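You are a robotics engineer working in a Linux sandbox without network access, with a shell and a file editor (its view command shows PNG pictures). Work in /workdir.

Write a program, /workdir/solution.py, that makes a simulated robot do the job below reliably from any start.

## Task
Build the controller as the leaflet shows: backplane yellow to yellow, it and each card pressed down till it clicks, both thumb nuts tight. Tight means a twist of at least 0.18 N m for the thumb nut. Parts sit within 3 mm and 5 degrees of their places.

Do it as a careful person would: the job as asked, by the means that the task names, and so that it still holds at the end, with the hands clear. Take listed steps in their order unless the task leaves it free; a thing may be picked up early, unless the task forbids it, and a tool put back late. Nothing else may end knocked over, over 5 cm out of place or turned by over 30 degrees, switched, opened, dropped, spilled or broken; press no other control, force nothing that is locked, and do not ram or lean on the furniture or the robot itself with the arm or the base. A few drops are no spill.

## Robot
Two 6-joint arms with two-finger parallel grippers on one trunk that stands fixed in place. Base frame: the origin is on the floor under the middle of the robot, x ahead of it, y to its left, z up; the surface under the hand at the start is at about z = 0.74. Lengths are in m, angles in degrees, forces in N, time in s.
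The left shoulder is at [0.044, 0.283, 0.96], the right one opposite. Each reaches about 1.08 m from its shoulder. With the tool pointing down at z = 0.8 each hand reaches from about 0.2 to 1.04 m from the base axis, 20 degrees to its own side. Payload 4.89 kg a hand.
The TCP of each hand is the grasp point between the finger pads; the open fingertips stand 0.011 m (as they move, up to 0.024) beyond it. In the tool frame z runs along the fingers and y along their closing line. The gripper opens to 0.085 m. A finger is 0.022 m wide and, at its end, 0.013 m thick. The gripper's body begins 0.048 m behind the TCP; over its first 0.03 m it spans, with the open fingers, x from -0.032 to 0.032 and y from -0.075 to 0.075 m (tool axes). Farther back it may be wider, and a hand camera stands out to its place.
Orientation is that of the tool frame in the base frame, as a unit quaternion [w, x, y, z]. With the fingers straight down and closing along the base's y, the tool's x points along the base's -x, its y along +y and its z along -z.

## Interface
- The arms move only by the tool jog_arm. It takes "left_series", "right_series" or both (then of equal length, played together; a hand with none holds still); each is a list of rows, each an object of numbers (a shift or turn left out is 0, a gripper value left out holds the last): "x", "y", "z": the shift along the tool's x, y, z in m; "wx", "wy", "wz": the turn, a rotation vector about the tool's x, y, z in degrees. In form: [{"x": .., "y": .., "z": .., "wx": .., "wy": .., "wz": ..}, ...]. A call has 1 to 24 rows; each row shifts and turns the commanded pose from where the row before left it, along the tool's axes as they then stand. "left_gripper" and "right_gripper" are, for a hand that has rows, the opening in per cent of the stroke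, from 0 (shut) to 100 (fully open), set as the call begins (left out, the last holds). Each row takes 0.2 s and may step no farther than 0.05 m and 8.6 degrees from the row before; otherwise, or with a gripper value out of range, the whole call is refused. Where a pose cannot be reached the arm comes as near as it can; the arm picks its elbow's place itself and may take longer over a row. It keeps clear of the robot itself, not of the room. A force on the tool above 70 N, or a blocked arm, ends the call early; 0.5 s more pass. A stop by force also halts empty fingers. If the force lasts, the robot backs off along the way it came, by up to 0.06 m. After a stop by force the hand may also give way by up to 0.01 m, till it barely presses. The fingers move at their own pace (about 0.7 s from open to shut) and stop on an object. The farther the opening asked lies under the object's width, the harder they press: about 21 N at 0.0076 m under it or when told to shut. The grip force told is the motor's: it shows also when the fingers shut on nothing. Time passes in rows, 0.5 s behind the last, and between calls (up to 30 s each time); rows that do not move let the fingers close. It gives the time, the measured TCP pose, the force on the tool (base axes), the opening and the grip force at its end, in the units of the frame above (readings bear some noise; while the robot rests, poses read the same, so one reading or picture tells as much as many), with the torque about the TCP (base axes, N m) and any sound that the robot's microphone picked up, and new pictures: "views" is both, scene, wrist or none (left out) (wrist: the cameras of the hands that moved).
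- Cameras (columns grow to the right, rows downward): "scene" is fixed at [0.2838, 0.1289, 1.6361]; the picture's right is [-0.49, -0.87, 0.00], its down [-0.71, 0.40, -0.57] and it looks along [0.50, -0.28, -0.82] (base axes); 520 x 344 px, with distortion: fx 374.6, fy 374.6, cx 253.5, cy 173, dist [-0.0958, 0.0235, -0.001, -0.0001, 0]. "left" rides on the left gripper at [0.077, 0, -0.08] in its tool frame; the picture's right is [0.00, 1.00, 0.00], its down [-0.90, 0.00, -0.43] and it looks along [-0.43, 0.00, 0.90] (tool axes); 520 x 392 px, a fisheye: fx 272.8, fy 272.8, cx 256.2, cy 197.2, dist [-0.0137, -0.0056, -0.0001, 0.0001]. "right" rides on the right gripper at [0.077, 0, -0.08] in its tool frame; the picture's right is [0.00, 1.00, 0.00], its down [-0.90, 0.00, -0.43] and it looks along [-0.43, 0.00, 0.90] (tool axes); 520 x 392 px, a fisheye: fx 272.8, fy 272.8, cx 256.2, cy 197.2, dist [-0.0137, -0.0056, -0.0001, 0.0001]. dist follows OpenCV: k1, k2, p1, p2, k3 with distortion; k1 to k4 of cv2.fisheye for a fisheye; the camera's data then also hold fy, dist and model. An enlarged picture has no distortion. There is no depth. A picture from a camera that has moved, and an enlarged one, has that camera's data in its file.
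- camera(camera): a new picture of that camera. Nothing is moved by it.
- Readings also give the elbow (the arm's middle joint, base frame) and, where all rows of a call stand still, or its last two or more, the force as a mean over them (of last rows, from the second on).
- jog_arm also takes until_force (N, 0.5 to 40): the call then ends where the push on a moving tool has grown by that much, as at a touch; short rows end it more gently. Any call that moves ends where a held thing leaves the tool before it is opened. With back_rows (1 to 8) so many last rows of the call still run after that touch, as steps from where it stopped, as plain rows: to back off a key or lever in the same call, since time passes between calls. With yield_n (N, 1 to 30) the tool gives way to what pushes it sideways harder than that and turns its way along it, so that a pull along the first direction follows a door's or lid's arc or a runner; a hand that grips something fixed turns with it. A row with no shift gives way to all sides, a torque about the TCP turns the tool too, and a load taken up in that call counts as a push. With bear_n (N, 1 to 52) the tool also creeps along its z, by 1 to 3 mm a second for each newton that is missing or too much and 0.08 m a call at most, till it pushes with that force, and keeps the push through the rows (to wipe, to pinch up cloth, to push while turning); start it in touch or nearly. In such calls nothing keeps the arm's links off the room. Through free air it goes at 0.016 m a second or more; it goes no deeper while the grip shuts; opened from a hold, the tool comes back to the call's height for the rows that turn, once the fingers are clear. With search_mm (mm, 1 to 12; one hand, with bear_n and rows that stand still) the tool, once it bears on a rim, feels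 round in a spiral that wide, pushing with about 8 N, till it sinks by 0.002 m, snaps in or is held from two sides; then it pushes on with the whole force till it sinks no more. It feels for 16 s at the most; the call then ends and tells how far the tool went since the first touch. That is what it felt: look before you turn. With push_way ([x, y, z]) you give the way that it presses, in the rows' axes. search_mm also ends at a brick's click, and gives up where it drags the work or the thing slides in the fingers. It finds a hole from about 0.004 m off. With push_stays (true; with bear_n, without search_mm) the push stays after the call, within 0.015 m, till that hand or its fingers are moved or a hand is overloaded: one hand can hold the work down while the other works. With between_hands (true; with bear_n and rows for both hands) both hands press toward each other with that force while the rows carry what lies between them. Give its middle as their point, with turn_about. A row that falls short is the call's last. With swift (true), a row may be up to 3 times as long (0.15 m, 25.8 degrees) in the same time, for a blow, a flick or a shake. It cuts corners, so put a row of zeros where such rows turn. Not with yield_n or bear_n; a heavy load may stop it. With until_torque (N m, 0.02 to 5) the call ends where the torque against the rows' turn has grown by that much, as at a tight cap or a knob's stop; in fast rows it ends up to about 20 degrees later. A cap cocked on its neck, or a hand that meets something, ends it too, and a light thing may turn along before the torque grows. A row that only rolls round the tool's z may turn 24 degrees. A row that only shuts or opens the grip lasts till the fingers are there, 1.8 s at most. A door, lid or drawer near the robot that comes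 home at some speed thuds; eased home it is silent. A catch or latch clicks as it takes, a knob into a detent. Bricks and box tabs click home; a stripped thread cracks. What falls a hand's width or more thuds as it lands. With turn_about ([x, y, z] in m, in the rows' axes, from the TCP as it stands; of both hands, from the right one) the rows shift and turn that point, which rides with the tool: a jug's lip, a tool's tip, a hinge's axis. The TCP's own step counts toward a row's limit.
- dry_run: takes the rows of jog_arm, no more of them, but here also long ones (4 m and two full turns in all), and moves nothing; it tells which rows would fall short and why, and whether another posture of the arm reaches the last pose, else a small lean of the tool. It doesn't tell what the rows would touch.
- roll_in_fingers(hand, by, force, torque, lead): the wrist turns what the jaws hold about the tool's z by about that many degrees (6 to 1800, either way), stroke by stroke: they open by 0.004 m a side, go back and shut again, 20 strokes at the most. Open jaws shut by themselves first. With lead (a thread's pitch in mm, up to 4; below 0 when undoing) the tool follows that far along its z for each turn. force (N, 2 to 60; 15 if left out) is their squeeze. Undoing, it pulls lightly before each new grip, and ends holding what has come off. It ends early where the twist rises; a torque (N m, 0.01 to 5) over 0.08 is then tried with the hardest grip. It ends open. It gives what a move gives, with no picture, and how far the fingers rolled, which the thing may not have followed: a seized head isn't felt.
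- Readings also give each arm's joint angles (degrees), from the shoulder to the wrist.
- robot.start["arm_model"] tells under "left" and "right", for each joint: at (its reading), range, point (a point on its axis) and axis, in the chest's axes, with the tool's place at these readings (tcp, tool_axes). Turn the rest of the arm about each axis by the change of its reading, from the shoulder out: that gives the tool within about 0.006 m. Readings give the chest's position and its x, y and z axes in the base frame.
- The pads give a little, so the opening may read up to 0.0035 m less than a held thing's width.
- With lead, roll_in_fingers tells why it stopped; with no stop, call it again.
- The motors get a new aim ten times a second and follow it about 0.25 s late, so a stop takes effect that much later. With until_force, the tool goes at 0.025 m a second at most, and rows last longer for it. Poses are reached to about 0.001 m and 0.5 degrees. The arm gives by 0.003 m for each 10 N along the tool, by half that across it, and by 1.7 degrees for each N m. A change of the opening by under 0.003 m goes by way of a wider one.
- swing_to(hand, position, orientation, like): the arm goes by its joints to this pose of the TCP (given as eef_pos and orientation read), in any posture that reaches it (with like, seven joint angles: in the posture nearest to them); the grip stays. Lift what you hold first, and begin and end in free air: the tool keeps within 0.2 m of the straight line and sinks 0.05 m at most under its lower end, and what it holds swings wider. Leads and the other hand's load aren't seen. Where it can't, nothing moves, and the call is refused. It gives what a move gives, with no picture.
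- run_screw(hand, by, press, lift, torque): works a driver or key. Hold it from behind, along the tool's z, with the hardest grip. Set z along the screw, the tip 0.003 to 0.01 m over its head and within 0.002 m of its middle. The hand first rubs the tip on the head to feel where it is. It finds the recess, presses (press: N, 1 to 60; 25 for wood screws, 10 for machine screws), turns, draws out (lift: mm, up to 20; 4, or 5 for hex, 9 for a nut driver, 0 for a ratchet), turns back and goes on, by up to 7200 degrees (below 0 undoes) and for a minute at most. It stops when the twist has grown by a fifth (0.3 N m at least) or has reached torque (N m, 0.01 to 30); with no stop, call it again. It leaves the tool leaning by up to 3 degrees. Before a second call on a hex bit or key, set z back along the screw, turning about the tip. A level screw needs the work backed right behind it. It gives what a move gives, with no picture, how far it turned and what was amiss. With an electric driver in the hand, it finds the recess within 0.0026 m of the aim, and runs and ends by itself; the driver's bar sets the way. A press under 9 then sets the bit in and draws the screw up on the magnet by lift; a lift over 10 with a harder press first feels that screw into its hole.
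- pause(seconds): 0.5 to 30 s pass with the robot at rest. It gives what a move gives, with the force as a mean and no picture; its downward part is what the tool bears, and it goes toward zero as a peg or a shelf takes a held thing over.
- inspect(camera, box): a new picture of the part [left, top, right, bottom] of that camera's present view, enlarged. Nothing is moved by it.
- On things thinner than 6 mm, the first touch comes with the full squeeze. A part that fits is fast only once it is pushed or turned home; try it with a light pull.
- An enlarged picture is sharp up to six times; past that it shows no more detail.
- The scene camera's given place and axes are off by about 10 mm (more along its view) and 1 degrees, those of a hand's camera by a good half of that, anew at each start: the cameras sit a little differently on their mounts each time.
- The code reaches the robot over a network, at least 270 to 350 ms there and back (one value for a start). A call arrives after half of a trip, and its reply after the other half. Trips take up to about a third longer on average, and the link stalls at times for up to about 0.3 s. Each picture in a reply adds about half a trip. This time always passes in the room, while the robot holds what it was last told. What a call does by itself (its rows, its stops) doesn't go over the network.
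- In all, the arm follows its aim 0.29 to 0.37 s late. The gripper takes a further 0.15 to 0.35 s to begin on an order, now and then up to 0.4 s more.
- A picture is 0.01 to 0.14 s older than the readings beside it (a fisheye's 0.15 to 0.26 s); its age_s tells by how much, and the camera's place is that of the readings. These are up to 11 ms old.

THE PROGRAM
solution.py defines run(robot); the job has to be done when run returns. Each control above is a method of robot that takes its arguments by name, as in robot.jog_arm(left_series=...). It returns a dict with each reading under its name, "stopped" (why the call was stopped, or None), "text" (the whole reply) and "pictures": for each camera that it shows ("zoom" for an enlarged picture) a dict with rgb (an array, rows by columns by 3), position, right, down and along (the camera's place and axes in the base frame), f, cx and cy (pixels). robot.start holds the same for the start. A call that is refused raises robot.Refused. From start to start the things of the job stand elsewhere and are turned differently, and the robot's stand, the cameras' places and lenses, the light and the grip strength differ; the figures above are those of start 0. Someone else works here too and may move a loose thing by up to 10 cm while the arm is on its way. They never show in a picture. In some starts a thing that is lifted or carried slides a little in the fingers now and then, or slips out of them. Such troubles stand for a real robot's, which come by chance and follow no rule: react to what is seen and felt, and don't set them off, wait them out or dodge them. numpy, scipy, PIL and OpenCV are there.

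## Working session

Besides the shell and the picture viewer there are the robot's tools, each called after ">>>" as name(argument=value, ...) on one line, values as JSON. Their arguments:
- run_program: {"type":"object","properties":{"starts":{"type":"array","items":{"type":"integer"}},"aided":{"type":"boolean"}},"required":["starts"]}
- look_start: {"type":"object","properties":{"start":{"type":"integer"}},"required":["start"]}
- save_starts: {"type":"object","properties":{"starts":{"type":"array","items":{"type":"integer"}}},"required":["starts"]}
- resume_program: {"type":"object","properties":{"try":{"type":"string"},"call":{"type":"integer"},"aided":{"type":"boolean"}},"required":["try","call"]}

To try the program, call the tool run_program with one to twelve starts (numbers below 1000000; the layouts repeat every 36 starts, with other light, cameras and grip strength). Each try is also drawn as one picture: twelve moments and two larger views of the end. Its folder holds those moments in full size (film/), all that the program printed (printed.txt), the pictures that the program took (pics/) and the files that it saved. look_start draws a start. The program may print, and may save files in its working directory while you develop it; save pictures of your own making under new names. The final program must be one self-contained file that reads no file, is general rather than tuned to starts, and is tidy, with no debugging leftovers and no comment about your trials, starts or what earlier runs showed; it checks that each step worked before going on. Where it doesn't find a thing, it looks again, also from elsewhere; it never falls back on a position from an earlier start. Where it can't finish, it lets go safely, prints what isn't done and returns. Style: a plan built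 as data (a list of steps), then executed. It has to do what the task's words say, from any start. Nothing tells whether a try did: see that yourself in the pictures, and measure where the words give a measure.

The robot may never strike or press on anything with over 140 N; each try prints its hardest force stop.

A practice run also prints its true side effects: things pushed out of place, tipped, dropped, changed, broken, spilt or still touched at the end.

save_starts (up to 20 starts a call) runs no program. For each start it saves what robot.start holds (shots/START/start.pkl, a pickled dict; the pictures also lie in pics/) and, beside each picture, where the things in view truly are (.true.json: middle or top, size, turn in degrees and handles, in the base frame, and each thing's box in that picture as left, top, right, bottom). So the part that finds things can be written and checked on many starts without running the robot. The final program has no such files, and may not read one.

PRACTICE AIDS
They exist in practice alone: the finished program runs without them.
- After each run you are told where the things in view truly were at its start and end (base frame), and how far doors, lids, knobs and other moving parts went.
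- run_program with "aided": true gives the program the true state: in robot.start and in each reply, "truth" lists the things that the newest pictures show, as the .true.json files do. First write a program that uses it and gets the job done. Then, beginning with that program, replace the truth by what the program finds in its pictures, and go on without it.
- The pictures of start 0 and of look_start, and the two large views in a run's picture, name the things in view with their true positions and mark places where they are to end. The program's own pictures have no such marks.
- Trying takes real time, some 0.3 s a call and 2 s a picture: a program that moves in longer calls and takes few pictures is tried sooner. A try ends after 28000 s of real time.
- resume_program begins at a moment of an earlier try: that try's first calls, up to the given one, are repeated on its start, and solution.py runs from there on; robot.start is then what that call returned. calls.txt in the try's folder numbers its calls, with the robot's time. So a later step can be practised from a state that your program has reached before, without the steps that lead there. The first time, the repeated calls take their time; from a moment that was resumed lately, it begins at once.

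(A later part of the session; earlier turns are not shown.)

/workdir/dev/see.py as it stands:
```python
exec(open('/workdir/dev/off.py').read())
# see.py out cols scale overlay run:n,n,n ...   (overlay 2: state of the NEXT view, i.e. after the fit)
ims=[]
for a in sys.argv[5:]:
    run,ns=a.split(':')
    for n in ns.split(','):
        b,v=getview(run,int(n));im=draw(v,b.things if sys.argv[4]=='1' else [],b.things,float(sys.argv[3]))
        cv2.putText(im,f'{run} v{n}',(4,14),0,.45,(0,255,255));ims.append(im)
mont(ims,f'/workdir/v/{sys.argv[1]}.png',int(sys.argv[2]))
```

```bash
cd /workdir; python3 dev/sum.py 033
```

```text
033_start192 lay-bar WINDOW 0 26s 
   DROP@v7 [slip] <v17 ok e2 t0/0> lay-nut bac 
   DROP@v21 [slip] <v31 ok e1 t41/41> NONE NONE >> Stopped: the next part is out of reach. 311s >> Not done: backplane, red card, blue card, white card, gre
033_start193 lay-bar WINDOW 9 26s [slip] <v17 ok e1 t16/16> lay-bar bac red blu whi gre gre POP yel fil ^ fan bar nut nut 
   DROP@v57 [slip] <v67 ok e1 t0/0> lay-nut [slip] <v79 ok e2 t0/0> lay-nut [nut needs another grip] lay-nut nut CAPPED 1585s
033_start194 lay-bar WINDOW 0 26s bac 
   DROP@v10 [slip] <v20 ok e2 t0/0 cage> red blu POP whi gre gre yel [slip] <v47 ok e3 t0/4 rack> yel 
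   DROP@v49 [slip] <v59 ok e2 t98/98> lay-yellow <v70 ok e1 t90/90> yel* fil [slip] <v84 ok e5 t0/0> fil* ^ fan 
   DROP@v90 [slip] <v100 ok e1 t0/0 cage> bar 
   DROP@v102 [slip] <v112 ok e1 t87/90> lay-bar <v123 ok e0 t0/180> bar nut 
   DROP@v128 [slip] CAPPED 1501s
033_start195 lay-nut WINDOW 1 74s 
   DROP@v12 [slip] <v22 ok e2 t91/90> NONE drag-cage <v35 ok e2 t90/90> lay-nut <v46 ok e1 t0/0> bac red blu 
   DROP@v55 [slip] <v65 ok e3 t0/3> lay-blue <v76 ok e1 t85/86> blu* whi gre 
   DROP@v84 [slip] <v94 ok e1 t29/30> NONE drag-cage <v107 ok e0 t29/30> gre* [green is not in its seat] <v119 ok e1 t2/3> gre* gre 
   DROP@v123 [slip] <v133 ok e1 t89/89> NONE drag-cage CAPPED 1502s
033_start196 lay-nut WINDOW 5 26s 
   DROP@v7 [slip] <v17 ok e1 t0/0> lay-nut bac red blu whi gre gre yel 
   DROP@v41 [slip] <v51 ok e3 t0/0 cage> fil ^ fan 
   DROP@v57 [slip] <v67 ok e1 t0/0> fan* bar nut 
   DROP@v75 [slip] <v85 ok e2 t1/0> nut* nut [nut lay elsewhere] nut CAPPED 1566s
033_start197 lay-bar WINDOW 3 26s 
   DROP@v7 [slip] <v17 ok e1 t3/3> lay-bar lay-nut 
   DROP@v20 [slip] <v30 ok e2 t89/90> NONE bac NONE red NONE blu NONE whi POP lay-nut <v54 ok e0 t0/0> gre 
   DROP@v56 [slip] <v66 no e12 t6/1> <v71 no e61 t96/89> <v76 no e25 t78/1> strays <v90 ok e1 t87/89> park-green gre gre 
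   DROP@v97 [slip] <v107 ok e1 t7/7> gre* yel fil ^ fan 
   DROP@v119 [slip] <v129 ok e1 t0/0 cage> bar CAPPED 1502s
033_start198 lay-nut WINDOW 9 25s lay-nut 
   DROP@v9 [slip] <v19 ok e1 t0/0> bac red blu POP POP whi gre gre yel fil ^ fan bar nut nut [nut lay elsewhere] nut >> Not done: 1 latch(es) not heard to click
033_start200 lay-nut WINDOW 0 24s 
   DROP@v7 [slip] <v17 no e165 t124/180> strays <v31 ok e1 t180/180> lay-nut <v42 ok e2 t93/90> lay-nut [fingers missed nut] <v53 ok e2 t0/0> lay-nut drag-cage drag-cage rake-bar [bar lay elsewhere] drag-cage lay-bar 
   DROP@v71 [slip] <v81 ok e1 t0/0> lay-nut bac 
   DROP@v85 [slip] <v95 ok e1 t0/0> bac* red blu whi gre gre 
   DROP@v113 [slip] <v123 ok e1 t33/33> gre* [green is not in its seat] <v135 ok e0 t2/3> gre* CAPPED 1509s
033_start201 drag-cage WINDOW 3 27s lay-bar 
   DROP@v10 [slip] <v20 ok e1 t0/0> lay-nut lay-nut 
   DROP@v24 [slip] <v34 ok e1 t177/180> lay-nut <v45 ok e1 t88/90> lay-nut [slip] <v56 ok e2 t89/90> lay-nut [slip] <v67 ok e1 t0/180> bac red blu whi gre 
   DROP@v82 [slip] <v92 ok e1 t90/90> lay-green <v103 ok e2 t89/89> gre* gre [slip] <v117 ok e1 t91/90> lay-green [fingers missed green] <v128 ok e1 t91/90> lay-green [fingers missed green] <v139 ok e2 t89/90> lay-green CAPPED 1502s
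033_start202 bac WINDOW 0 25s 
   DROP@v7 [slip] <v17 ok e1 t0/0 cage> red blu whi gre gre yel fil 
   DROP@v38 [slip] <v48 ok e1 t0/0 cage> fan 
   DROP@v50 [slip] <v60 ok e1 t0/0> fan* bar 
   DROP@v65 [slip] <v75 ok e2 t0/180> bar nut nut 
   DROP@v84 [slip] <v94 ok e0 t0/0> nut CAPPED 1574s
033_start204 lay-nut WINDOW 5 25s bac red blu [blue needs another grip] blu whi gre gre 
   DROP@v27 [slip] <v37 ok e1 t91/90> gre* yel 
   DROP@v41 [slip] <v51 ok e2 t33/32> yel* fil ^ fan 
   DROP@v59 [slip] <v69 ok e1 t49/49> fan* bar nut nut CAPPED 1558s
033_start205 lay-bar WINDOW 3 26s 
   DROP@v7 [slip] <v17 ok e1 t82/90> lay-bar <v28 ok e2 t90/90> lay-bar <v39 ok e1 t88/90> lay-bar <v50 ok e1 t0/0> lay-nut 
   DROP@v52 [slip] <v62 ok e1 t0/0> bac red blu whi 
   DROP@v75 [slip] <v85 ok e1 t135/135> lay-white <v96 ok e0 t89/89> park-white whi gre 
   DROP@v103 [slip] <v113 ok e1 t40/40> NONE NONE >> Stopped: the next part is out of reach. 1294s >> Not done: green card, green card, yellow card, air filter
```

```bash
cd /workdir && grep -A75 "== install red card" runs/033_start198/log.txt | cut -c1-170 | grep -v "fit cage\|fit card rack" | head -75
```

```text
[89 255s v23] == install red card right lean 15 w 12 from [786. 180. 745.] yaw -90 tilt 0 to [ 763. -227.  754.] yaw 87 tilt 0 (0s)
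[96 271s v25]   fit red card  [ 1.5  0.7 -0.6  0.  -0.7 -0. ] sup 0.88 col 0.89 err [-0.6 -1.6 -0.2] yaw -0.0 tilt 1
[99 279s v25]   grip 0 Ft [ 0.2 -1.4 -0.3] M [8.4 0.9 7.4] w 12.6
[105 293s v26]   fit red card HELD [-0.1  0.1 -0.  -0.1 -0.1  0.2] sup 0.81 col 0.83 err [ 0.3  1.2 -1.1] yaw -0.0 tilt 2
[107 300s v26]   touch 3.4 short F [ 0.4  0.1 -0.1]
[113 310s v26]   ease True Ft [ 1.   0.7 -0.9] M [-14.3   1.8   3.4] w 12.2
[114 312s v26]   touch 17.7 short F [ 0.6  0.5 -0.2]
[120 322s v26]   ease True Ft [-1.1 -0.   0.9] M [-5.1 -0.7 -0.3] w 12.2
[122 325s v26]   down at 13.0
[123 327s v26]   grip 16 Ft [-0.1  0.4 -0.2] M [-1.6  2.1 -1.5] w 15.9
[128 337s v26]   touch 7.5 short F [ 0.8 -0.5  0.7]
[130 340s v26]    ! heard: snap
[130 340s v26]   ease False Ft [-1.3 -0.9 -3.5] M [-1.1 -1.9  1. ] w 0.0
[130 340s v26]   down at 1.6
[131 342s v26]   pressed red card latched 2
[131 342s v26] == install blue card left lean 15 w 12 from [789. 283. 745.] yaw -90 tilt 0 to [ 764. -199.  754.] yaw 87 tilt 0 (0s)
[138 358s v28]   fit blue card  [ 0.6  0.6 -0.3 -0.  -0.1 -0.1] sup 0.79 col 0.94 err [ 0.4 -0.7  0. ] yaw -0.2 tilt 1
[141 365s v28]   grip 0 Ft [-0.3  0.2  0.1] M [-1.2 -1.   0.7] w 12.0
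[148 384s v30]   fit blue card HELD [-0.   0.3  0.2 -0.1  0.  -0.1] sup 0.77 col 0.91 err [ 1.2  1.1 -1. ] yaw 0.6 tilt 0
[151 394s v30]   down at 12.9
[152 396s v30]    ! heard: pop
[152 396s v30]   grip 16 Ft [ 0.8 -0.5 -0.4] M [-0.1 -1.  -0. ] w 15.7
[157 405s v30]    ! heard: snap
[157 405s v30]   touch 8.8 short F [-0.6  0.3 -0.2]
[157 405s v30]   ease False Ft [-0.6 -0.3 -0. ] M [ 1.2 -2.1 -0.6] w 0.0
[157 405s v30]   down at 2.8
[158 407s v30]   pressed blue card latched 2
[162 415s v30]   touch 9.3 short F [-1.  -0.1  1.2]
[168 425s v30]   ease True Ft [ 2.1 -0.9 -5.5] M [-1.8  1.1 -0.7] w 0.0
[169 427s v30]   touch 8.1 short F [-0.8  0.   1.1]
[175 437s v30]   ease False Ft [ 2.8  2.3 -9.2] M [-1.1 -2.9 -0.4] w 0.0
[175 437s v30]   down at 2.0
[176 439s v30]    ! heard: pop
[176 439s v30]   pressed blue card latched 1
[180 447s v30]    ! heard: snap
[180 447s v30]   touch 9.2 short F [ 0.5 -0.3 -0.3]
[180 447s v30]   ease False Ft [0.3 0.3 0.5] M [5.  0.7 1.2] w 0.0
[180 447s v30]   down at 3.2
[181 449s v30]   pressed red card latched 2
[185 462s v30]   touch 6.5 short F [ 0.  -0.3  0.1]
[191 472s v30]   ease True Ft [-2.8 -1.6 -6.8] M [ 7.7 -2.5 -2.7] w 0.0
[192 474s v30]   touch 6.5 short F [0.7 0.6 1. ]
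[198 484s v30]   ease True Ft [-0.3 -1.2 -7.5] M [ 7.3  7.6 -1.6] w 0.0
[199 486s v30]   touch 6.5 short F [0.5 0.3 1.5]
[205 496s v30]   ease False Ft [-0.6 -0.9 -9.7] M [ 7.   4.6 -3.6] w 0.0
[205 496s v30]   down at 0.5
[206 498s v30]   pressed backplane latched 2
[206 498s v30] == install white card right lean 5 w 12 from [789. 114. 745.] yaw -90 tilt 0 to [ 767. -170.  754.] yaw 87 tilt 0 (0s)
[214 519s v32]   fit white card  [ 1.3  1.3 -0.  -0.1  0.2  0. ] sup 0.93 col 0.50 err [ 0.4 -1.2  0.3] yaw -0.1 tilt 1
[217 527s v32]   grip 0 Ft [ 0.2 -2.2  0. ] M [15.   1.   0.3] w 12.7
[222 538s v33]   fit white card HELD [ 0.1  0.1 -0.   0.5 -0.1 -0. ] sup 0.77 col 0.19 err [-0.7  2.1 -1.1] yaw 0.6 tilt 1
[225 546s v33]   touch 16.9 short F [ 0.1  0.5 -0.4]
[231 557s v33]   ease True Ft [ 0.6  0.7 -0.2] M [ 0.3  2.  -2. ] w 12.0
[233 560s v33]   down at 13.0
[234 562s v33]   grip 16 Ft [-0.6  0.6 -0.1] M [-0.9  2.1 -0.1] w 15.6
[239 572s v33]   touch 8.1 short F [0.1 0.2 0.1]
[241 575s v33]    ! heard: snap
[241 575s v33]   ease False Ft [ 0.5 -0.6 -3.9] M [ 3.8 -3.2  0. ] w 0.3
[241 575s v33]   down at 2.4
[242 577s v33]   pressed white card latched 3
[242 577s v33] == install green card left lean 5 w 12 from [789. 148. 745.] yaw -90 tilt 0 to [ 768. -141.  754.] yaw 87 tilt 0 (0s)
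[249 592s v35]   fit green card  [-1.  -0.7 -0.3 -0.   0.8 -0.1] sup 0.83 col 0.64 err [-2.1 -0.2  0. ] yaw -0.0 tilt 1
[252 599s v35]   grip 0 Ft [0.6 1.3 0.2] M [ 2.3 -1.9 -3.8] w 12.2
[257 611s v36]   fit green card HELD [ 0.2  4.4 -0.1 -0.  -0.1 -0. ] sup 0.78 col 0.56 err [ 1.6 -0.1 -0.7] yaw -0.3 tilt 0
[260 620s v36]   down at 13.0
[261 621s v36]   grip 16 Ft [ 0.7 -0.6  0.4] M [0.8 2.9 4.1] w 16.1
[266 631s v36]    ! heard: snap
```

```bash
cd /workdir && grep -A42 "v123\]   confirm" runs/033_start200/log.txt | cut -c1-190; export OMP_NUM_THREADS=1; python3 dev/see.py a 5 0.7 0 033_start200:119,120,121,122,123 033_start195:103,104,105,106,107
```

```text
[478 1328s v123]   confirm green card True [885. 111. 744.] yaw 91 tilt 33 holder None err [ 0.3  0.2 -0.6] yaw -0.8 tilt 33 5s
[478 1328s v123] == install green card right lean 33 w 48 from [885. 111. 744.] yaw 91 tilt 33 to [ 767. -166.  754.] yaw -89 tilt 0 (1s) rescue
[485 1356s v124]   grip 0 Ft [-0.6 -0.4 -0.4] M [-1.7  0.  -2.5] w 48.0
[491 1370s v125]   fit cage  [-0.1  0.3  0.  -0.   0.   0. ] sup 0.88 col 0.00 err [ 0.9 -0.7  0.3] yaw -0.2 tilt 0
[491 1370s v125]   fit green card HELD [-2.7  0.4 -0.2  0.1  2.1  0. ] sup 0.86 col 0.57 err [-0.  -0.5 -0.3] yaw -0.2 tilt 2
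[494 1380s v125]   touch 18.4 short F [-1.3 -1.8  0.8]
[500 1390s v125]   ease True Ft [-0.5  0.7  1.3] M [-2.1  2.  -0.9] w 48.0
[501 1392s v125]   down at 12.4
[502 1393s v125]   grip 56 Ft [0.2 0.1 0.1] M [1.1 0.  3. ] w 56.2
[507 1403s v125]   touch 13.9 short F [-0.3 -0.6  1.8]
[513 1413s v125]   ease True Ft [-0.2 -2.3 -7.3] M [ 1.  0. -5.] w 0.0
[514 1415s v125]   touch 14.6 short F [0.8 0.1 0.4]
[520 1425s v125]   ease True Ft [-0.3 -2.1 -7.2] M [-1.1  5.  -2. ] w 0.0
[521 1426s v125]   touch 14.8 short F [-0.1 -0.5  2.2]
[526 1435s v125]   ease False Ft [-0.6 -2.2 -8.9] M [-1.9 -6.   1. ] w 0.0
[526 1435s v125]   down at 9.2
[527 1437s v125] >> Trouble: the green card is not in its seat.
[538 1454s v130]     ranked [(1.15, 3), (1.13, 2), (1.13, 3), (1.06, 4), (0.95, 3)] 9s
[538 1454s v130]     ranked [(1.15, 3), (1.15, 3), (1.15, 3), (1.14, 3), (1.14, 3)] 19s
[538 1454s v130]   guesses green card at [ 767.1 -165.7  790. ]: ['[ 768. -165.  763.] yaw -89 tilt 3', '[ 720. -184.  806.] yaw -88 tilt 95', '[ 756. -140.  814.] yaw -89 tilt 131'] 51s
[548 1499s v135]     ranked [(0.97, 2), (0.95, 2), (0.94, 2), (0.93, 2), (0.93, 3)] 5s
[548 1499s v135]   confirm green card True [ 768. -166.  762.] yaw 91 tilt 2 holder None err [ 0.4  0.1 -0.1] yaw -0.1 tilt 3 5s
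[548 1499s v135] == install green card right lean 2 w 48 from [ 768. -166.  762.] yaw 91 tilt 2 to [ 767. -165.  755.] yaw -89 tilt 0 (0s) rescue
[549 1509s v135] CAPPED
```

View /workdir/v/a.png

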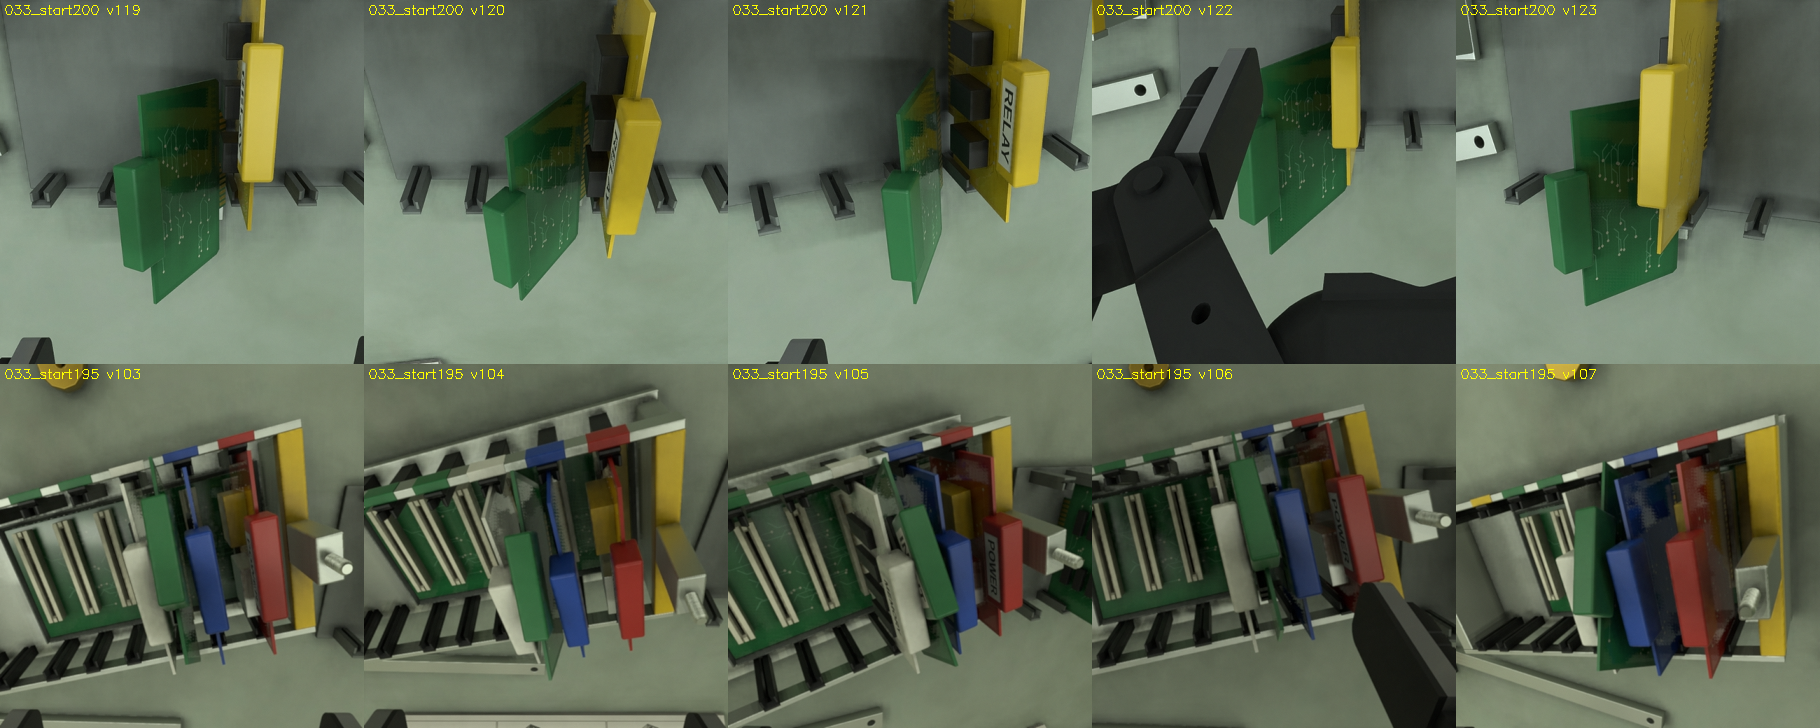

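```bash
cd /workdir && for f in $(grep -l "pop" runs/0{29,30,32,33}*/log.txt); do echo "## $f"; grep -n "pop" $f | cut -d: -f1 | while read n; do head -n $((n+25)) $f | awk -v n=$n 'NR<n && /== /{h=$0} NR<n && /HELD/{g=$0} NR==n-1{print substr(h,1,75); print substr(g,18,150); print} NR>=n && NR<=n+1{print} NR>n && /pressed/{print}' | cut -c1-140; done; done 2>&1 | head -120
```

```text
## runs/030_start154/log.txt
[203 518s v38] == install white card right lean 10 w 12 from [841.  64. 745
fit white card HELD [-0.   2.9  1.1  0.7  0.1  0.1] sup 0.75 col 0.31 err [ 2.1 -0.1 -0.2] yaw -0.3 tilt 0
[220 561s v41]   down at 12.8
[221 563s v41]    ! heard: pop
[221 563s v41]   grip 16 Ft [-0.5  0.2 -0.2] M [-1.2 -1.1 -1.8] w 15.9
[227 575s v41]   pressed white card latched 3
[238 596s v41]   pressed white card latched 3
[243 606s v41]   pressed blue card latched 4
[266 655s v44] == install green card left lean 30 w 12 from [840. 199. 745.
fit green card HELD [ 0.1  2.2 -0.1  1.5 -0.  -0. ] sup 0.77 col 0.53 err [-0.4  0.3  0.2] yaw -0.3 tilt 0
[283 696s v47]   down at 13.1
[284 698s v47]    ! heard: pop
[284 698s v47]   grip 16 Ft [ 0.2  0.1 -0.1] M [2.7 0.2 0.8] w 15.9
[329 815s v57]   pressed green card latched 5
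[347 848s v57]   pressed green card latched 5
## runs/030_start174/log.txt
[138 402s v28] == install blue card left lean 10 w 12 from [838. 135. 745.]
fit blue card HELD [ 0.7 -1.6 -0.5  0.3 -0.4  0.1] sup 0.93 col 0.99 err [ 0.1  0.6 -0.9] yaw 0.3 tilt 1
[163 455s v31]   down at 12.2
[164 457s v31]    ! heard: pop
[164 457s v31]   grip 16 Ft [-0.6 -0.7 -0.2] M [-2.4 -0.7 -1.6] w 16.0
[173 473s v31]   pressed blue card latched 2
[184 493s v31]   pressed blue card latched 2
[189 503s v31]   pressed red card latched 3
## runs/032_start182/log.txt
[207 561s v35] == install green card right lean 20 w 12 from [840. 148. 745
fit green card HELD [ 0.2  0.6  0.3 -0.  -0.1  0.1] sup 0.80 col 0.70 err [ 1.2 -1.7  1.1] yaw 0.6 tilt 1
[229 609s v38]   down at 12.4
[230 611s v38]    ! heard: pop
[230 611s v38]   grip 16 Ft [ 0.5 -0.4  0.1] M [4.1 0.2 0.6] w 15.9
[236 623s v38]   pressed green card latched 4
[246 642s v38]   pressed green card latched 4
[251 652s v38]   pressed white card latched 5
## runs/032_start187/log.txt
[154 400s v24] == install green card left lean 20 w 12 from [740. 249. 745.
fit green card HELD [-0.1 -0.  -0.   0.   0.   0.1] sup 0.84 col 0.68 err [-2.6 -0.  -0.1] yaw -0.2 tilt 0
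[193 485s v28]   down at 13.0
[194 487s v28]    ! heard: pop
[194 487s v28]   grip 16 Ft [1.1 0.6 0.9] M [0.2 0.2 2.2] w 15.9
[200 499s v28]   pressed green card latched 5
[211 520s v28]   pressed green card latched 5
[216 531s v28]   pressed green card latched 6
## runs/032_start190/log.txt
[315 797s v52] == install yellow card right lean 25 w 12 from [840. 165. 74
fit yellow card HELD [-0.2  0.9  0.5 -0.   0.2  0.2] sup 0.78 col 0.89 err [ 0.3  0.8 -1.7] yaw 0.1 tilt 0
[335 845s v55]   down at 13.0
[336 846s v55]    ! heard: pop
[336 846s v55]   grip 16 Ft [0.2 0.4 0.2] M [-1.4 -0.1  1.8] w 15.9
[342 859s v55]   pressed yellow card latched 6
[353 879s v55]   pressed yellow card latched 6
[358 889s v55]   pressed green card latched 7
## runs/033_start193/log.txt
[185 501s v35] == install green card left lean 15 w 12 from [790. 200. 745.
fit green card HELD [ 0.3 -0.   0.3 -0.  -0.2  0.1] sup 0.82 col 0.69 err [-1.7 -1.5 -0.2] yaw 0.6 tilt 0
[208 557s v38]   down at 9.2
[209 559s v38]    ! heard: pop
[209 559s v38]   grip 16 Ft [-0.5  0.7 -0.4] M [ 0.7 -1.9  0.8] w 16.1
[215 572s v38]   pressed green card latched 5
[226 593s v38]   pressed green card latched 5
[231 603s v38]   pressed green card latched 6
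## runs/033_start194/log.txt
[102 282s v23] == install blue card right lean 10 w 12 from [791. 134. 745.
fit blue card HELD [-0.3  1.5  0.   0.4  0.1 -0.2] sup 0.85 col 0.89 err [ 0.3 -0.  -0.1] yaw -0.4 tilt 0
[125 330s v26]   down at 12.9
[126 331s v26]    ! heard: pop
[126 331s v26]   grip 16 Ft [-0.2 -0.  -0.4] M [0.  1.9 3. ] w 16.0
[134 346s v26]   pressed blue card latched 2
[144 364s v26]   pressed blue card latched 2
[149 374s v26]   pressed red card latched 3
## runs/033_start197/log.txt
[178 496s v40] == install white card right lean 0 w 12 from [790.  14. 745.
fit white card HELD [-0.2 -0.5  0.2  0.   0.1  0. ] sup 0.83 col 0.15 err [0.5 0.1 0.8] yaw 0.1 tilt 2
[201 554s v43]   down at 7.9
[202 556s v43]    ! heard: pop
[202 556s v43]   grip 16 Ft [0.6 0.4 0.7] M [-0.2 -1.   4. ] w 16.1
[242 683s v54]   pressed white card latched 3
[252 701s v54]   pressed white card latched 3
[257 711s v54]   pressed blue card latched 4
## runs/033_start198/log.txt
[131 342s v26] == install blue card left lean 15 w 12 from [789. 283. 745.]
fit blue card HELD [-0.   0.3  0.2 -0.1  0.  -0.1] sup 0.77 col 0.91 err [ 1.2  1.1 -1. ] yaw 0.6 tilt 0
[151 394s v30]   down at 12.9
[152 396s v30]    ! heard: pop
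[152 396s v30]   grip 16 Ft [ 0.8 -0.5 -0.4] M [-0.1 -1.  -0. ] w 15.7
[158 407s v30]   pressed blue card latched 2
[176 439s v30]   pressed blue card latched 1
[181 449s v30]   pressed red card latched 2
[131 342s v26] == install blue card left lean 15 w 12 from [789. 283. 745.]
fit blue card HELD [-0.   0.3  0.2 -0.1  0.  -0.1] sup 0.77 col 0.91 err [ 1.2  1.1 -1. ] yaw 0.6 tilt 0
[175 437s v30]   down at 2.0
[176 439s v30]    ! heard: pop
[176 439s v30]   pressed blue card latched 1
[176 439s v30]   pressed blue card latched 1
[181 449s v30]   pressed red card latched 2
[206 498s v30]   pressed backplane latched 2
```

```bash
cd /workdir && wc -l src/*.py && cat src/h_job.py
```

```text
   123 src/a_geometry.py
   183 src/b_shapes.py
   189 src/c_arm.py
   354 src/d_fitting.py
   152 src/d_fitting2.py
   119 src/e_planning.py
   125 src/f_plan.py
   212 src/g_bench.py
   237 src/g_planner.py
   435 src/h_job.py
    12 src/z_run.py
  2141 total


# ---------------------------------------------------------------- the job

PARK = {"right": pose(520, -480, 1050) @ DOWN, "left": pose(520, 480, 1050) @ DOWN}
LOOKOUTS = ({"right": ((760, -260), (760, -520)), "left": ((760, 260), (760, 0))},
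            {"left": ((680, -120), (840, 130)), "right": ((840, -130), (840, -400), (660, -620))})
LEANS = ((0, 0), (0, -22), (25, -8), (0, 22), (-25, -8))
STIFFNESS, PITCH = 2.3, 1.0


class Job:
    """Carries out the plan."""

    def __init__(self, robot):
        self.robot, self.bench = robot, Bench()
        self.planner = Planner(self.bench)
        self.sounds = collections.Counter()
        self.arms = {side: Arm(robot, side, self.sounds) for side in SIDES}
        self.arm = self.arms["left"]
        self.lenses = {side: View(arm, robot.start["pictures"][side]) for side, arm in self.arms.items()}
        self.fast, self.open_latches = [], 0

    @property
    def load(self):
        return next((thing for thing in self.bench.things if thing.holder is self.arm), None)

    @property
    def latched(self):
        """How many latches hold, by what has been heard."""
        return self.sounds["snap"] - self.sounds["pop"]

    # ---- moving

    def travel(self, target, opening=None):
        """Goes up, and over all things to above the target."""
        arm, way = self.arm, self.bench.course(self.arm, target)
        if self.load and way[0][2, 3] > arm.T[2, 3] + 1:
            arm.move(raised(arm.T, min(way[0][2, 3] - arm.T[2, 3], self.planner.grip.hold.rise)), step=10)
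        if norm(offset(arm.T, way[0])) > 1:
            arm.move(way[0], step=20)
        arm.move(*way[1:], rest=2, opening=opening)

    def creep(self, target, force=6.0, step=5.0, slack=0.5):
        """Goes slowly to a pose near things. It may touch one within the slack."""
        for _ in range(3):
            if not self.arm.feel(target, force, step, rest=2) or norm(offset(self.arm.T, target)) < slack:
                return
            if norm(self.arm.force) > force / 2:
                break
        raise Trouble("something is in the way")

    def use(self, side):
        """Parks the other arm."""
        if self.arm.side != side:
            self.travel(PARK[self.arm.side])
        self.arm = self.arms[side]

    # ---- looking

    def wide_views(self, points, height):
        views = []
        for x, y in points:
            self.travel(pose(x, y, height) @ DOWN)
            views.append(View(self.arm, self.arm.listen(self.robot.camera(camera=self.arm.side))["pictures"][self.arm.side]))
        return views

    def enlarged(self, middle, size):
        left, top = np.clip(np.subtract(middle, size / 2), 0, (520 - size, 392 - size)).astype(int).tolist()
        reply = self.robot.inspect(camera=self.arm.side, box=[left, top, left + size, top + size])
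        return View(self.arm, self.arm.listen(reply)["pictures"]["zoom"])

    def close_up(self, thing, margin):
        """An enlarged view of the thing and of that much around it."""
        frame = inv(self.arm.T @ self.arm.mount) @ thing.place
        points = apply(frame, corners(thing.shape.bounds + np.outer([-margin, margin], [1, 1, 0])))
        pixels = np.clip(self.lenses[self.arm.side].project(points), (70, 10), (450, 370))
        size = max(np.ptp(pixels, axis=0).max(), 26000 / norm(points.mean(0)))
        return self.enlarged((pixels.min(0) + pixels.max(0)) / 2, int(min(size, 360)))

    def look_around(self, spot, distance, span):
        """Views of that span around the spot from several sides."""
        views = []
        for lean in LEANS:
            T = turn(*lean) @ DOWN
            T[:3, 3] = spot - distance * (T @ turn(y=-15))[:3, 2] - T[:3, :3] @ MOUNT[:3, 3]
            self.travel(T, STROKE)
            point, lens = apply(inv(self.arm.T @ self.arm.mount), spot), self.lenses[self.arm.side]
            views.append(self.enlarged(lens.project(point), int(np.clip(span * lens.f / norm(point), 80, 360))))
        return views

    def calibrate(self):
        for shift in (0, 130, 260):
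            self.travel(pose(x=shift) @ PARK[self.arm.side], STROKE)
            if calibrate(self.enlarged((256, 197), 340)) > 0.7:
                return
        raise Stuck(f"the {self.arm.side} camera does not show its fingers")

    def overview(self):
        """Wide views of the whole table, and more of them each time."""
        views = []
        for lookouts in LOOKOUTS:
            for side, points in lookouts.items():
                self.use(side)
                views += self.wide_views(points, 1050)
                self.arm.table_colour = table_colour([view for view in views if view.arm is self.arm])
            yield views

    def survey(self):
        """Calibrates both cameras and finds all things."""
        self.calibrate()
        self.use("right")
        self.calibrate()
        for views in self.overview():
            self.bench.survey(views)
            if not self.bench.sought:
                return
        raise Stuck("can't find the " + ", ".join(thing.name for thing in self.bench.sought))

    def locate(self, thing, span, view=None, doubt=ON_TABLE):
        """Corrects the place of a thing that stands on the table, and looks around if it isn't there."""
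        things, before, view = self.bench.things, thing.pose, view or self.close_up(thing, span + 10)
        match(view, thing, things, (span, span, 0, 0, 0, 0 if thing.shape is NUT else span / 3), doubt)
        there = recognised([view], thing, things) if thing.step else support([view], thing, things) > 0.5
        thing.pose = on_table(thing.pose) if there else before
        if not there:
            self.look_for(thing)
            raise Trouble(f"the {thing.name} lay elsewhere")

    def look_for(self, thing):
        """Searches for the thing from above and around its last place."""
        views = []
        for shifts in (((-60, -70), (-60, 70)), ((30, 0), (-150, 0)), ((0, -220), (0, 220))):
            views += self.wide_views(thing.place[:2, 3] + shifts, 1030)
            if self.bench.find(views, thing):
                return
        if not thing.step:
            raise Stuck(f"can't find the {thing.name}")
        self.bench.lose(thing)

    def recover(self, part):
        """Finds a part that has fallen: near the place where it was last, else where something lies on the table."""
        bench, last = self.bench, part.pose
        strays = (spot for views in self.overview() for spot in bench.strays(views))
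        for x, y, _ in itertools.chain([apply(last, part.shape.middle)], strays):
            self.use(min(SIDES, key=lambda side: max(800, norm(SHOULDER[side][:2] - (x, y))) - (side == self.arm.side)))
            spot = np.array([x, y, TABLE + 50])
            views = self.look_around(spot, 290, 220 if part.shape is NUT else 320)
            fit(views, {bench.cage: np.multiply(ON_TABLE, 0.2)}, bench.things)
            for part.pose in bench.guesses(views, part, spot):
                span = max(160, norm(np.ptp(part.shape.bounds, axis=0)) + 30)
                if bench.confirm(self.look_around(apply(part.pose, part.shape.middle), 200, span), part, last):
                    return
        raise Stuck(f"can't find the {part.name}")

    # ---- taking

    def reach_for(self, move):
        """Brings the open fingers around the thing."""
        bench, thing, grip = self.bench, move.thing, move.grip
        astray = thing in bench.astray()

        def hover():
            return backed(thing.place @ grip.grasp, HOVER)

        self.use(grip.side)
        self.travel(hover(), grip.hold.opening)
        if not astray:
            self.locate(thing.holder or thing, 12)
            if self.planner.efforts([grip], [thing.place], bench.others(thing)) == np.inf:
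                raise Trouble(f"the {thing.name} needs another grip")
            self.travel(hover())
        try:
            self.creep(hover())
        except Trouble:
            self.give_up(move, astray)
        if astray:
            fit([self.close_up(thing, 10)], {thing: (2, 2, 2, 1, 1, 1)}, bench.things, (8, 6, 4, 3, 2, 2))
        elif thing.holder:
            match(self.close_up(thing, 10), thing, bench.things, (3, 3, 0, 0, 0, 0), (1.5, 1.5, 0.7, 0.3, 0.5, 0.5))
        else:
            self.locate(thing, 4)
        for aside in (0, 2, -2):
            with contextlib.suppress(Trouble):
                self.creep(hover() @ pose(y=aside))
                return self.creep(thing.place @ grip.grasp @ pose(y=aside), 4, 2.5, slack=4 if astray else 1.5)
        self.give_up(move, astray)

    def give_up(self, move, lost):
        """Draws back from a grip that has failed. A part whose place is in doubt has to be looked for anew."""
        self.planner.failed.append(move.thing.place @ move.grip.grasp)
        self.arm.grip(move.grip.hold.opening)
        self.arm.move(backed(self.arm.T, HOVER), step=8)
        if lost and move.thing.step:
            self.bench.lose(move.thing)
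        raise Trouble(f"the fingers missed the {move.thing.name}")

    def grasp(self, move):
        self.reach_for(move)
        arm, thing, grip = self.arm, move.thing, move.grip
        arm.grip(0)
        if not max(-4, -grip.hold.width / 2) < arm.width - grip.hold.width < 2.5:
            self.give_up(move, lost=True)
        held = inv(arm.T) @ thing.place
        thing.pose, thing.holder = pose(y=(inv(grip.grasp) - held)[1, 3]) @ held, arm
        arm.pinch, self.planner.grip = arm.width, grip

    # ---- putting

    def let_go(self, holder=None):
        """Opens the fingers and draws them back."""
        thing, arm = self.load, self.arm
        arm.grip(self.planner.grip.hold.release)
        thing.hand_to(holder)
        arm.move(backed(arm.T, HOVER), step=8)

    def lay_down(self, goal):
        part, arm = self.load, self.arm
        self.travel(goal @ inv(part.pose))
        self.creep(raised(goal @ inv(part.pose), 10), slack=4)
        arm.feel(raised(arm.T, -16), 3, 1.5)
        self.let_go()
        if tilt_of(goal) < 1 and not part.step.drop:
            part.pose = on_table(part.pose)
        else:
            self.bench.lose(part)

    def ease(self, latched, limit):
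        """Presses down by small steps and gives way sideways. Tells whether nothing snapped or held it up."""
        arm = self.arm
        for _ in range(6):
            if self.latched > latched or arm.force[2] > limit:
                return False
            aside = arm.force[:2] * 0.2 * (1 - 1 / max(1, norm(arm.force[:2])))
            arm.move(pose(*aside, -0.7) @ arm.T, rest=3)
        return self.latched <= latched and arm.force[2] < limit

    def slide_down(self, floor, entry, drop=0):
        """Lowers the hand till it is drop over the floor, a latch snaps or it is held up. Gives its height then."""
        arm, latched, free = self.arm, self.latched, True
        for height, step in ((entry - 6, 1.5), (10, 4), (-6, 1.2)):
            level = floor + (max(height, drop) if drop else height)
            while free and arm.T[2, 3] > level + 0.1 and self.latched <= latched:
                free = not arm.feel(raised(arm.T, level - arm.T[2, 3]), 3, step) or self.ease(latched, 5 if drop else 8)
        return arm.T[2, 3] + max(0, arm.force[2]) / STIFFNESS - floor

    def insert(self, holder, seat, entry, drop=0):
        """Slides the held part down into a seat in the holder. If it is held up, it tries again beside that touch."""
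        part, arm, aside = self.load, self.arm, 0

        def target(*miss):
            return holder.pose @ pose(*miss) @ seat @ inv(part.pose)

        self.travel(raised(target(), entry + HOVER))
        if arm.T[2, 3] > target()[2, 3] + entry + HOVER + 1:
            self.locate(holder, 12)
            self.travel(raised(target(), entry + HOVER))
        for along in (0, 0, 0, 1.5, -1.5, 0, 2.5, -2.5):
            self.creep(raised(target(), entry + 8), slack=6)
            view = self.close_up(part, 35)
            self.locate(holder, 5, view, (2, 2, 0.05, 0.05, 0.05, 0.4))
            match_held(view, part, self.bench.things)
            arm.move(raised(target(along, aside), entry + 8), step=5, angle=2)
            height = self.slide_down(target()[2, 3], entry, drop)
            if -5 < height < (drop + 8 if drop else 4):
                return
            aside -= (2 if drop else 1) * np.sign(apply(inv(holder.pose), arm.touch)[1])
            arm.move(raised(arm.T, entry + 8 - height), step=4)
        raise Trouble(f"the {part.name} doesn't go in")

    def catch_thread(self, seat):
        """Sets the held nut on its stud and turns it, till a light pull shows that the thread has caught."""
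        nut, arm = self.load, self.arm
        for attempt in range(6):
            self.insert(self.bench.cage, seat, 0)
            if attempt > 1:
                arm.jog(STILL, bear_n=6, search_mm=3)
            arm.jog([{"wz": -20.0}] * 3 + [{"wz": 20.0}] * 7 + STILL, bear_n=5, turn_about=list(nut.pose[:3, 3] / 1000))
            arm.resync()
            arm.move(raised(arm.T, 5), step=1, rest=3)
            if arm.force[2] < -2:
                return
        raise Trouble(f"the thread of the {nut.name} doesn't catch")

    def screw(self, start):
        """Runs the held nut down from that pose in the cage, and tightens it on the bar."""
        nut, arm, turns, stop = self.load, self.arm, 0, ""
        arm.pinch = 0.0
        arm.jog(STILL, bear_n=5)
        for _ in range(5):
            if not stop and turns < 10:
                reply = arm.take(self.robot.roll_in_fingers(hand=arm.side, by=1800, lead=PITCH, torque=0.3))
                turns, stop = turns + reply["fingers rolled"] / 360, reply["stopped"] or ""
        arm.resync()
        self.let_go(self.bench.cage)
        nut.pose = raised(start, -min(turns * PITCH, 6))
        if "torque asked for" not in stop or nut.pose[2, 3] > nut.step.z - 3:
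            self.bench.lose(nut)
            raise Trouble(f"the {nut.name} did not come tight")
        self.fast.append(nut)

    def tighten(self, nut):
        """Tightens a nut that is already on its stud."""
        grips, start = self.planner.usable(BY_NUT[:1], [nut.place], self.bench.others(nut)), nut.pose
        if not grips:
            raise Stuck(f"the {nut.name} is out of reach")
        self.grasp(Move("screw", nut, easiest_few(grips, 1)[0]))
        self.screw(start)

    def install(self, goal):
        """Takes the held part to its seat. One that slides in guides is let go in them, to be pressed down after."""
        part, step, cage = self.load, self.load.step, self.bench.cage
        seat = inv(cage.pose) @ goal
        if step.finish == "screw":
            self.catch_thread(seat)
            return self.screw(seat)
        self.insert(cage, seat, step.entry, step.drop)
        self.let_go(cage)
        part.pose = seat
        if not step.drop:
            self.fast.append(part)

    def park(self, goal):
        """Stands the held part in a slot."""
        part = self.load
        holder = min(self.bench.slots(part), key=lambda slot: norm(slot[1] - goal))[0]
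        slot = inv(holder.pose) @ goal
        self.insert(holder, slot, HOLDER_ENTRY, HOLDER_DROP)
        self.let_go(holder)
        part.pose = slot

    def press(self, part):
        """Presses a part in the cage down with the shut fingers."""
        hold = Hold([part.step.top], ALONG_X + ALONG_Y, 35, (0, 0, 0), 25)
        grip = min(self.planner.usable([hold], [part.place], self.bench.others(part)), default=None,
                   key=lambda grip: grip.effort + 0.1 * norm(offset(self.arms[grip.side].T, part.place @ grip.grasp)))
        if grip:
            target = part.place @ grip.grasp
            self.use(grip.side)
            self.travel(target, 0)
            latched = self.latched
            self.arm.feel(raised(target, 8), 4, 5)
            height = self.slide_down(target[2, 3], 0)
            self.arm.move(raised(self.arm.T, HOVER), step=8)
            if abs(height) > 4 and self.latched <= latched and part not in self.fast:
                self.bench.lose(part)
                raise Trouble(f"the {part.name} is not in its seat")

    def secure(self):
        """Presses down what has just been put in, and then the parts before it as long as a latch is open."""
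        seated = [part for part in self.bench.parts if part.holder is self.bench.cage]
        latching = [part for part in seated if part.step.finish == "click"]
        for part in seated[::-1]:
            if part not in self.fast and part.step.finish == "screw":
                self.tighten(part)
            elif part not in self.fast:
                self.press(part)
                self.fast.append(part)
        for part in latching[::-1]:
            if self.latched + self.open_latches < len(latching):
                self.press(part)
        self.open_latches = max(0, len(latching) - self.latched)

    def drag(self, goal):
        cage, way = self.load, offset(self.load.place, goal) * [1, 1, 0, 0, 0, 1]
        self.arm.feel(nudged(cage.place, way) @ inv(cage.pose), 20, 5)
        self.let_go()
        cage.pose = on_table(cage.pose)
        for part in self.bench.astray():
            self.bench.lose(part)
        self.locate(cage, 12)

    def rake(self, move):
        self.reach_for(move)
        pull = (move.goal @ move.grip.grasp - self.arm.T)[:2, 3]
        self.arm.feel(move.goal @ move.grip.grasp, 8, 5)
        move.thing.pose = pose(*pull * (1 - RAKE_GAP / norm(pull))) @ move.thing.pose
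        self.arm.move(raised(self.arm.T, HOVER), step=8)
        self.locate(move.thing, 12)

    # ---- the whole

    def carry_out(self, move):
        if move.manner == "rake":
            return self.rake(move)
        if not self.load:
            self.grasp(move)
        {"install": self.install, "park": self.park, "lay": self.lay_down, "drag": self.drag}[move.manner](move.goal)

    def advance(self):
        """Does the next thing. Tells whether there was one to do."""
        bench = self.bench
        for part in bench.parts:
            if part not in bench.things:
                self.recover(part)
        move = self.planner.rescue()
        if not (move or self.load):
            self.secure()
            if not bench.to_do():
                return False
            move = self.planner.next_move()
        if not move:
            raise Stuck("the next part is out of reach")
        self.carry_out(move)
        return True

    def build(self):
        self.survey()
        troubles = 0
        for _ in range(5 * len(PLAN)):
            try:
                if not self.advance():
                    return
            except Trouble as trouble:
                print(f"Trouble: {trouble}.")
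                troubles += 1
                if self.load is self.bench.cage:
                    self.let_go()
                elif self.load and self.arm.dropped:
                    self.bench.lose(self.load)
                    self.arm.grip(self.planner.grip.hold.release)
                if troubles > 15:
                    break
        raise Stuck("too much went wrong")

    def withdraw(self):
        """Sets down whatever is still held, and takes the hand clear."""
        if self.load:
            with contextlib.suppress(Trouble):
                move = self.planner.staging(self.load) or self.planner.spreading(self.load)
                self.lay_down(move.goal) if move else self.arm.feel(raised(self.arm.T, -300), 3, 5)
        with contextlib.suppress(Trouble):
            if self.load:
                self.let_go()
            self.travel(PARK[self.arm.side])
```

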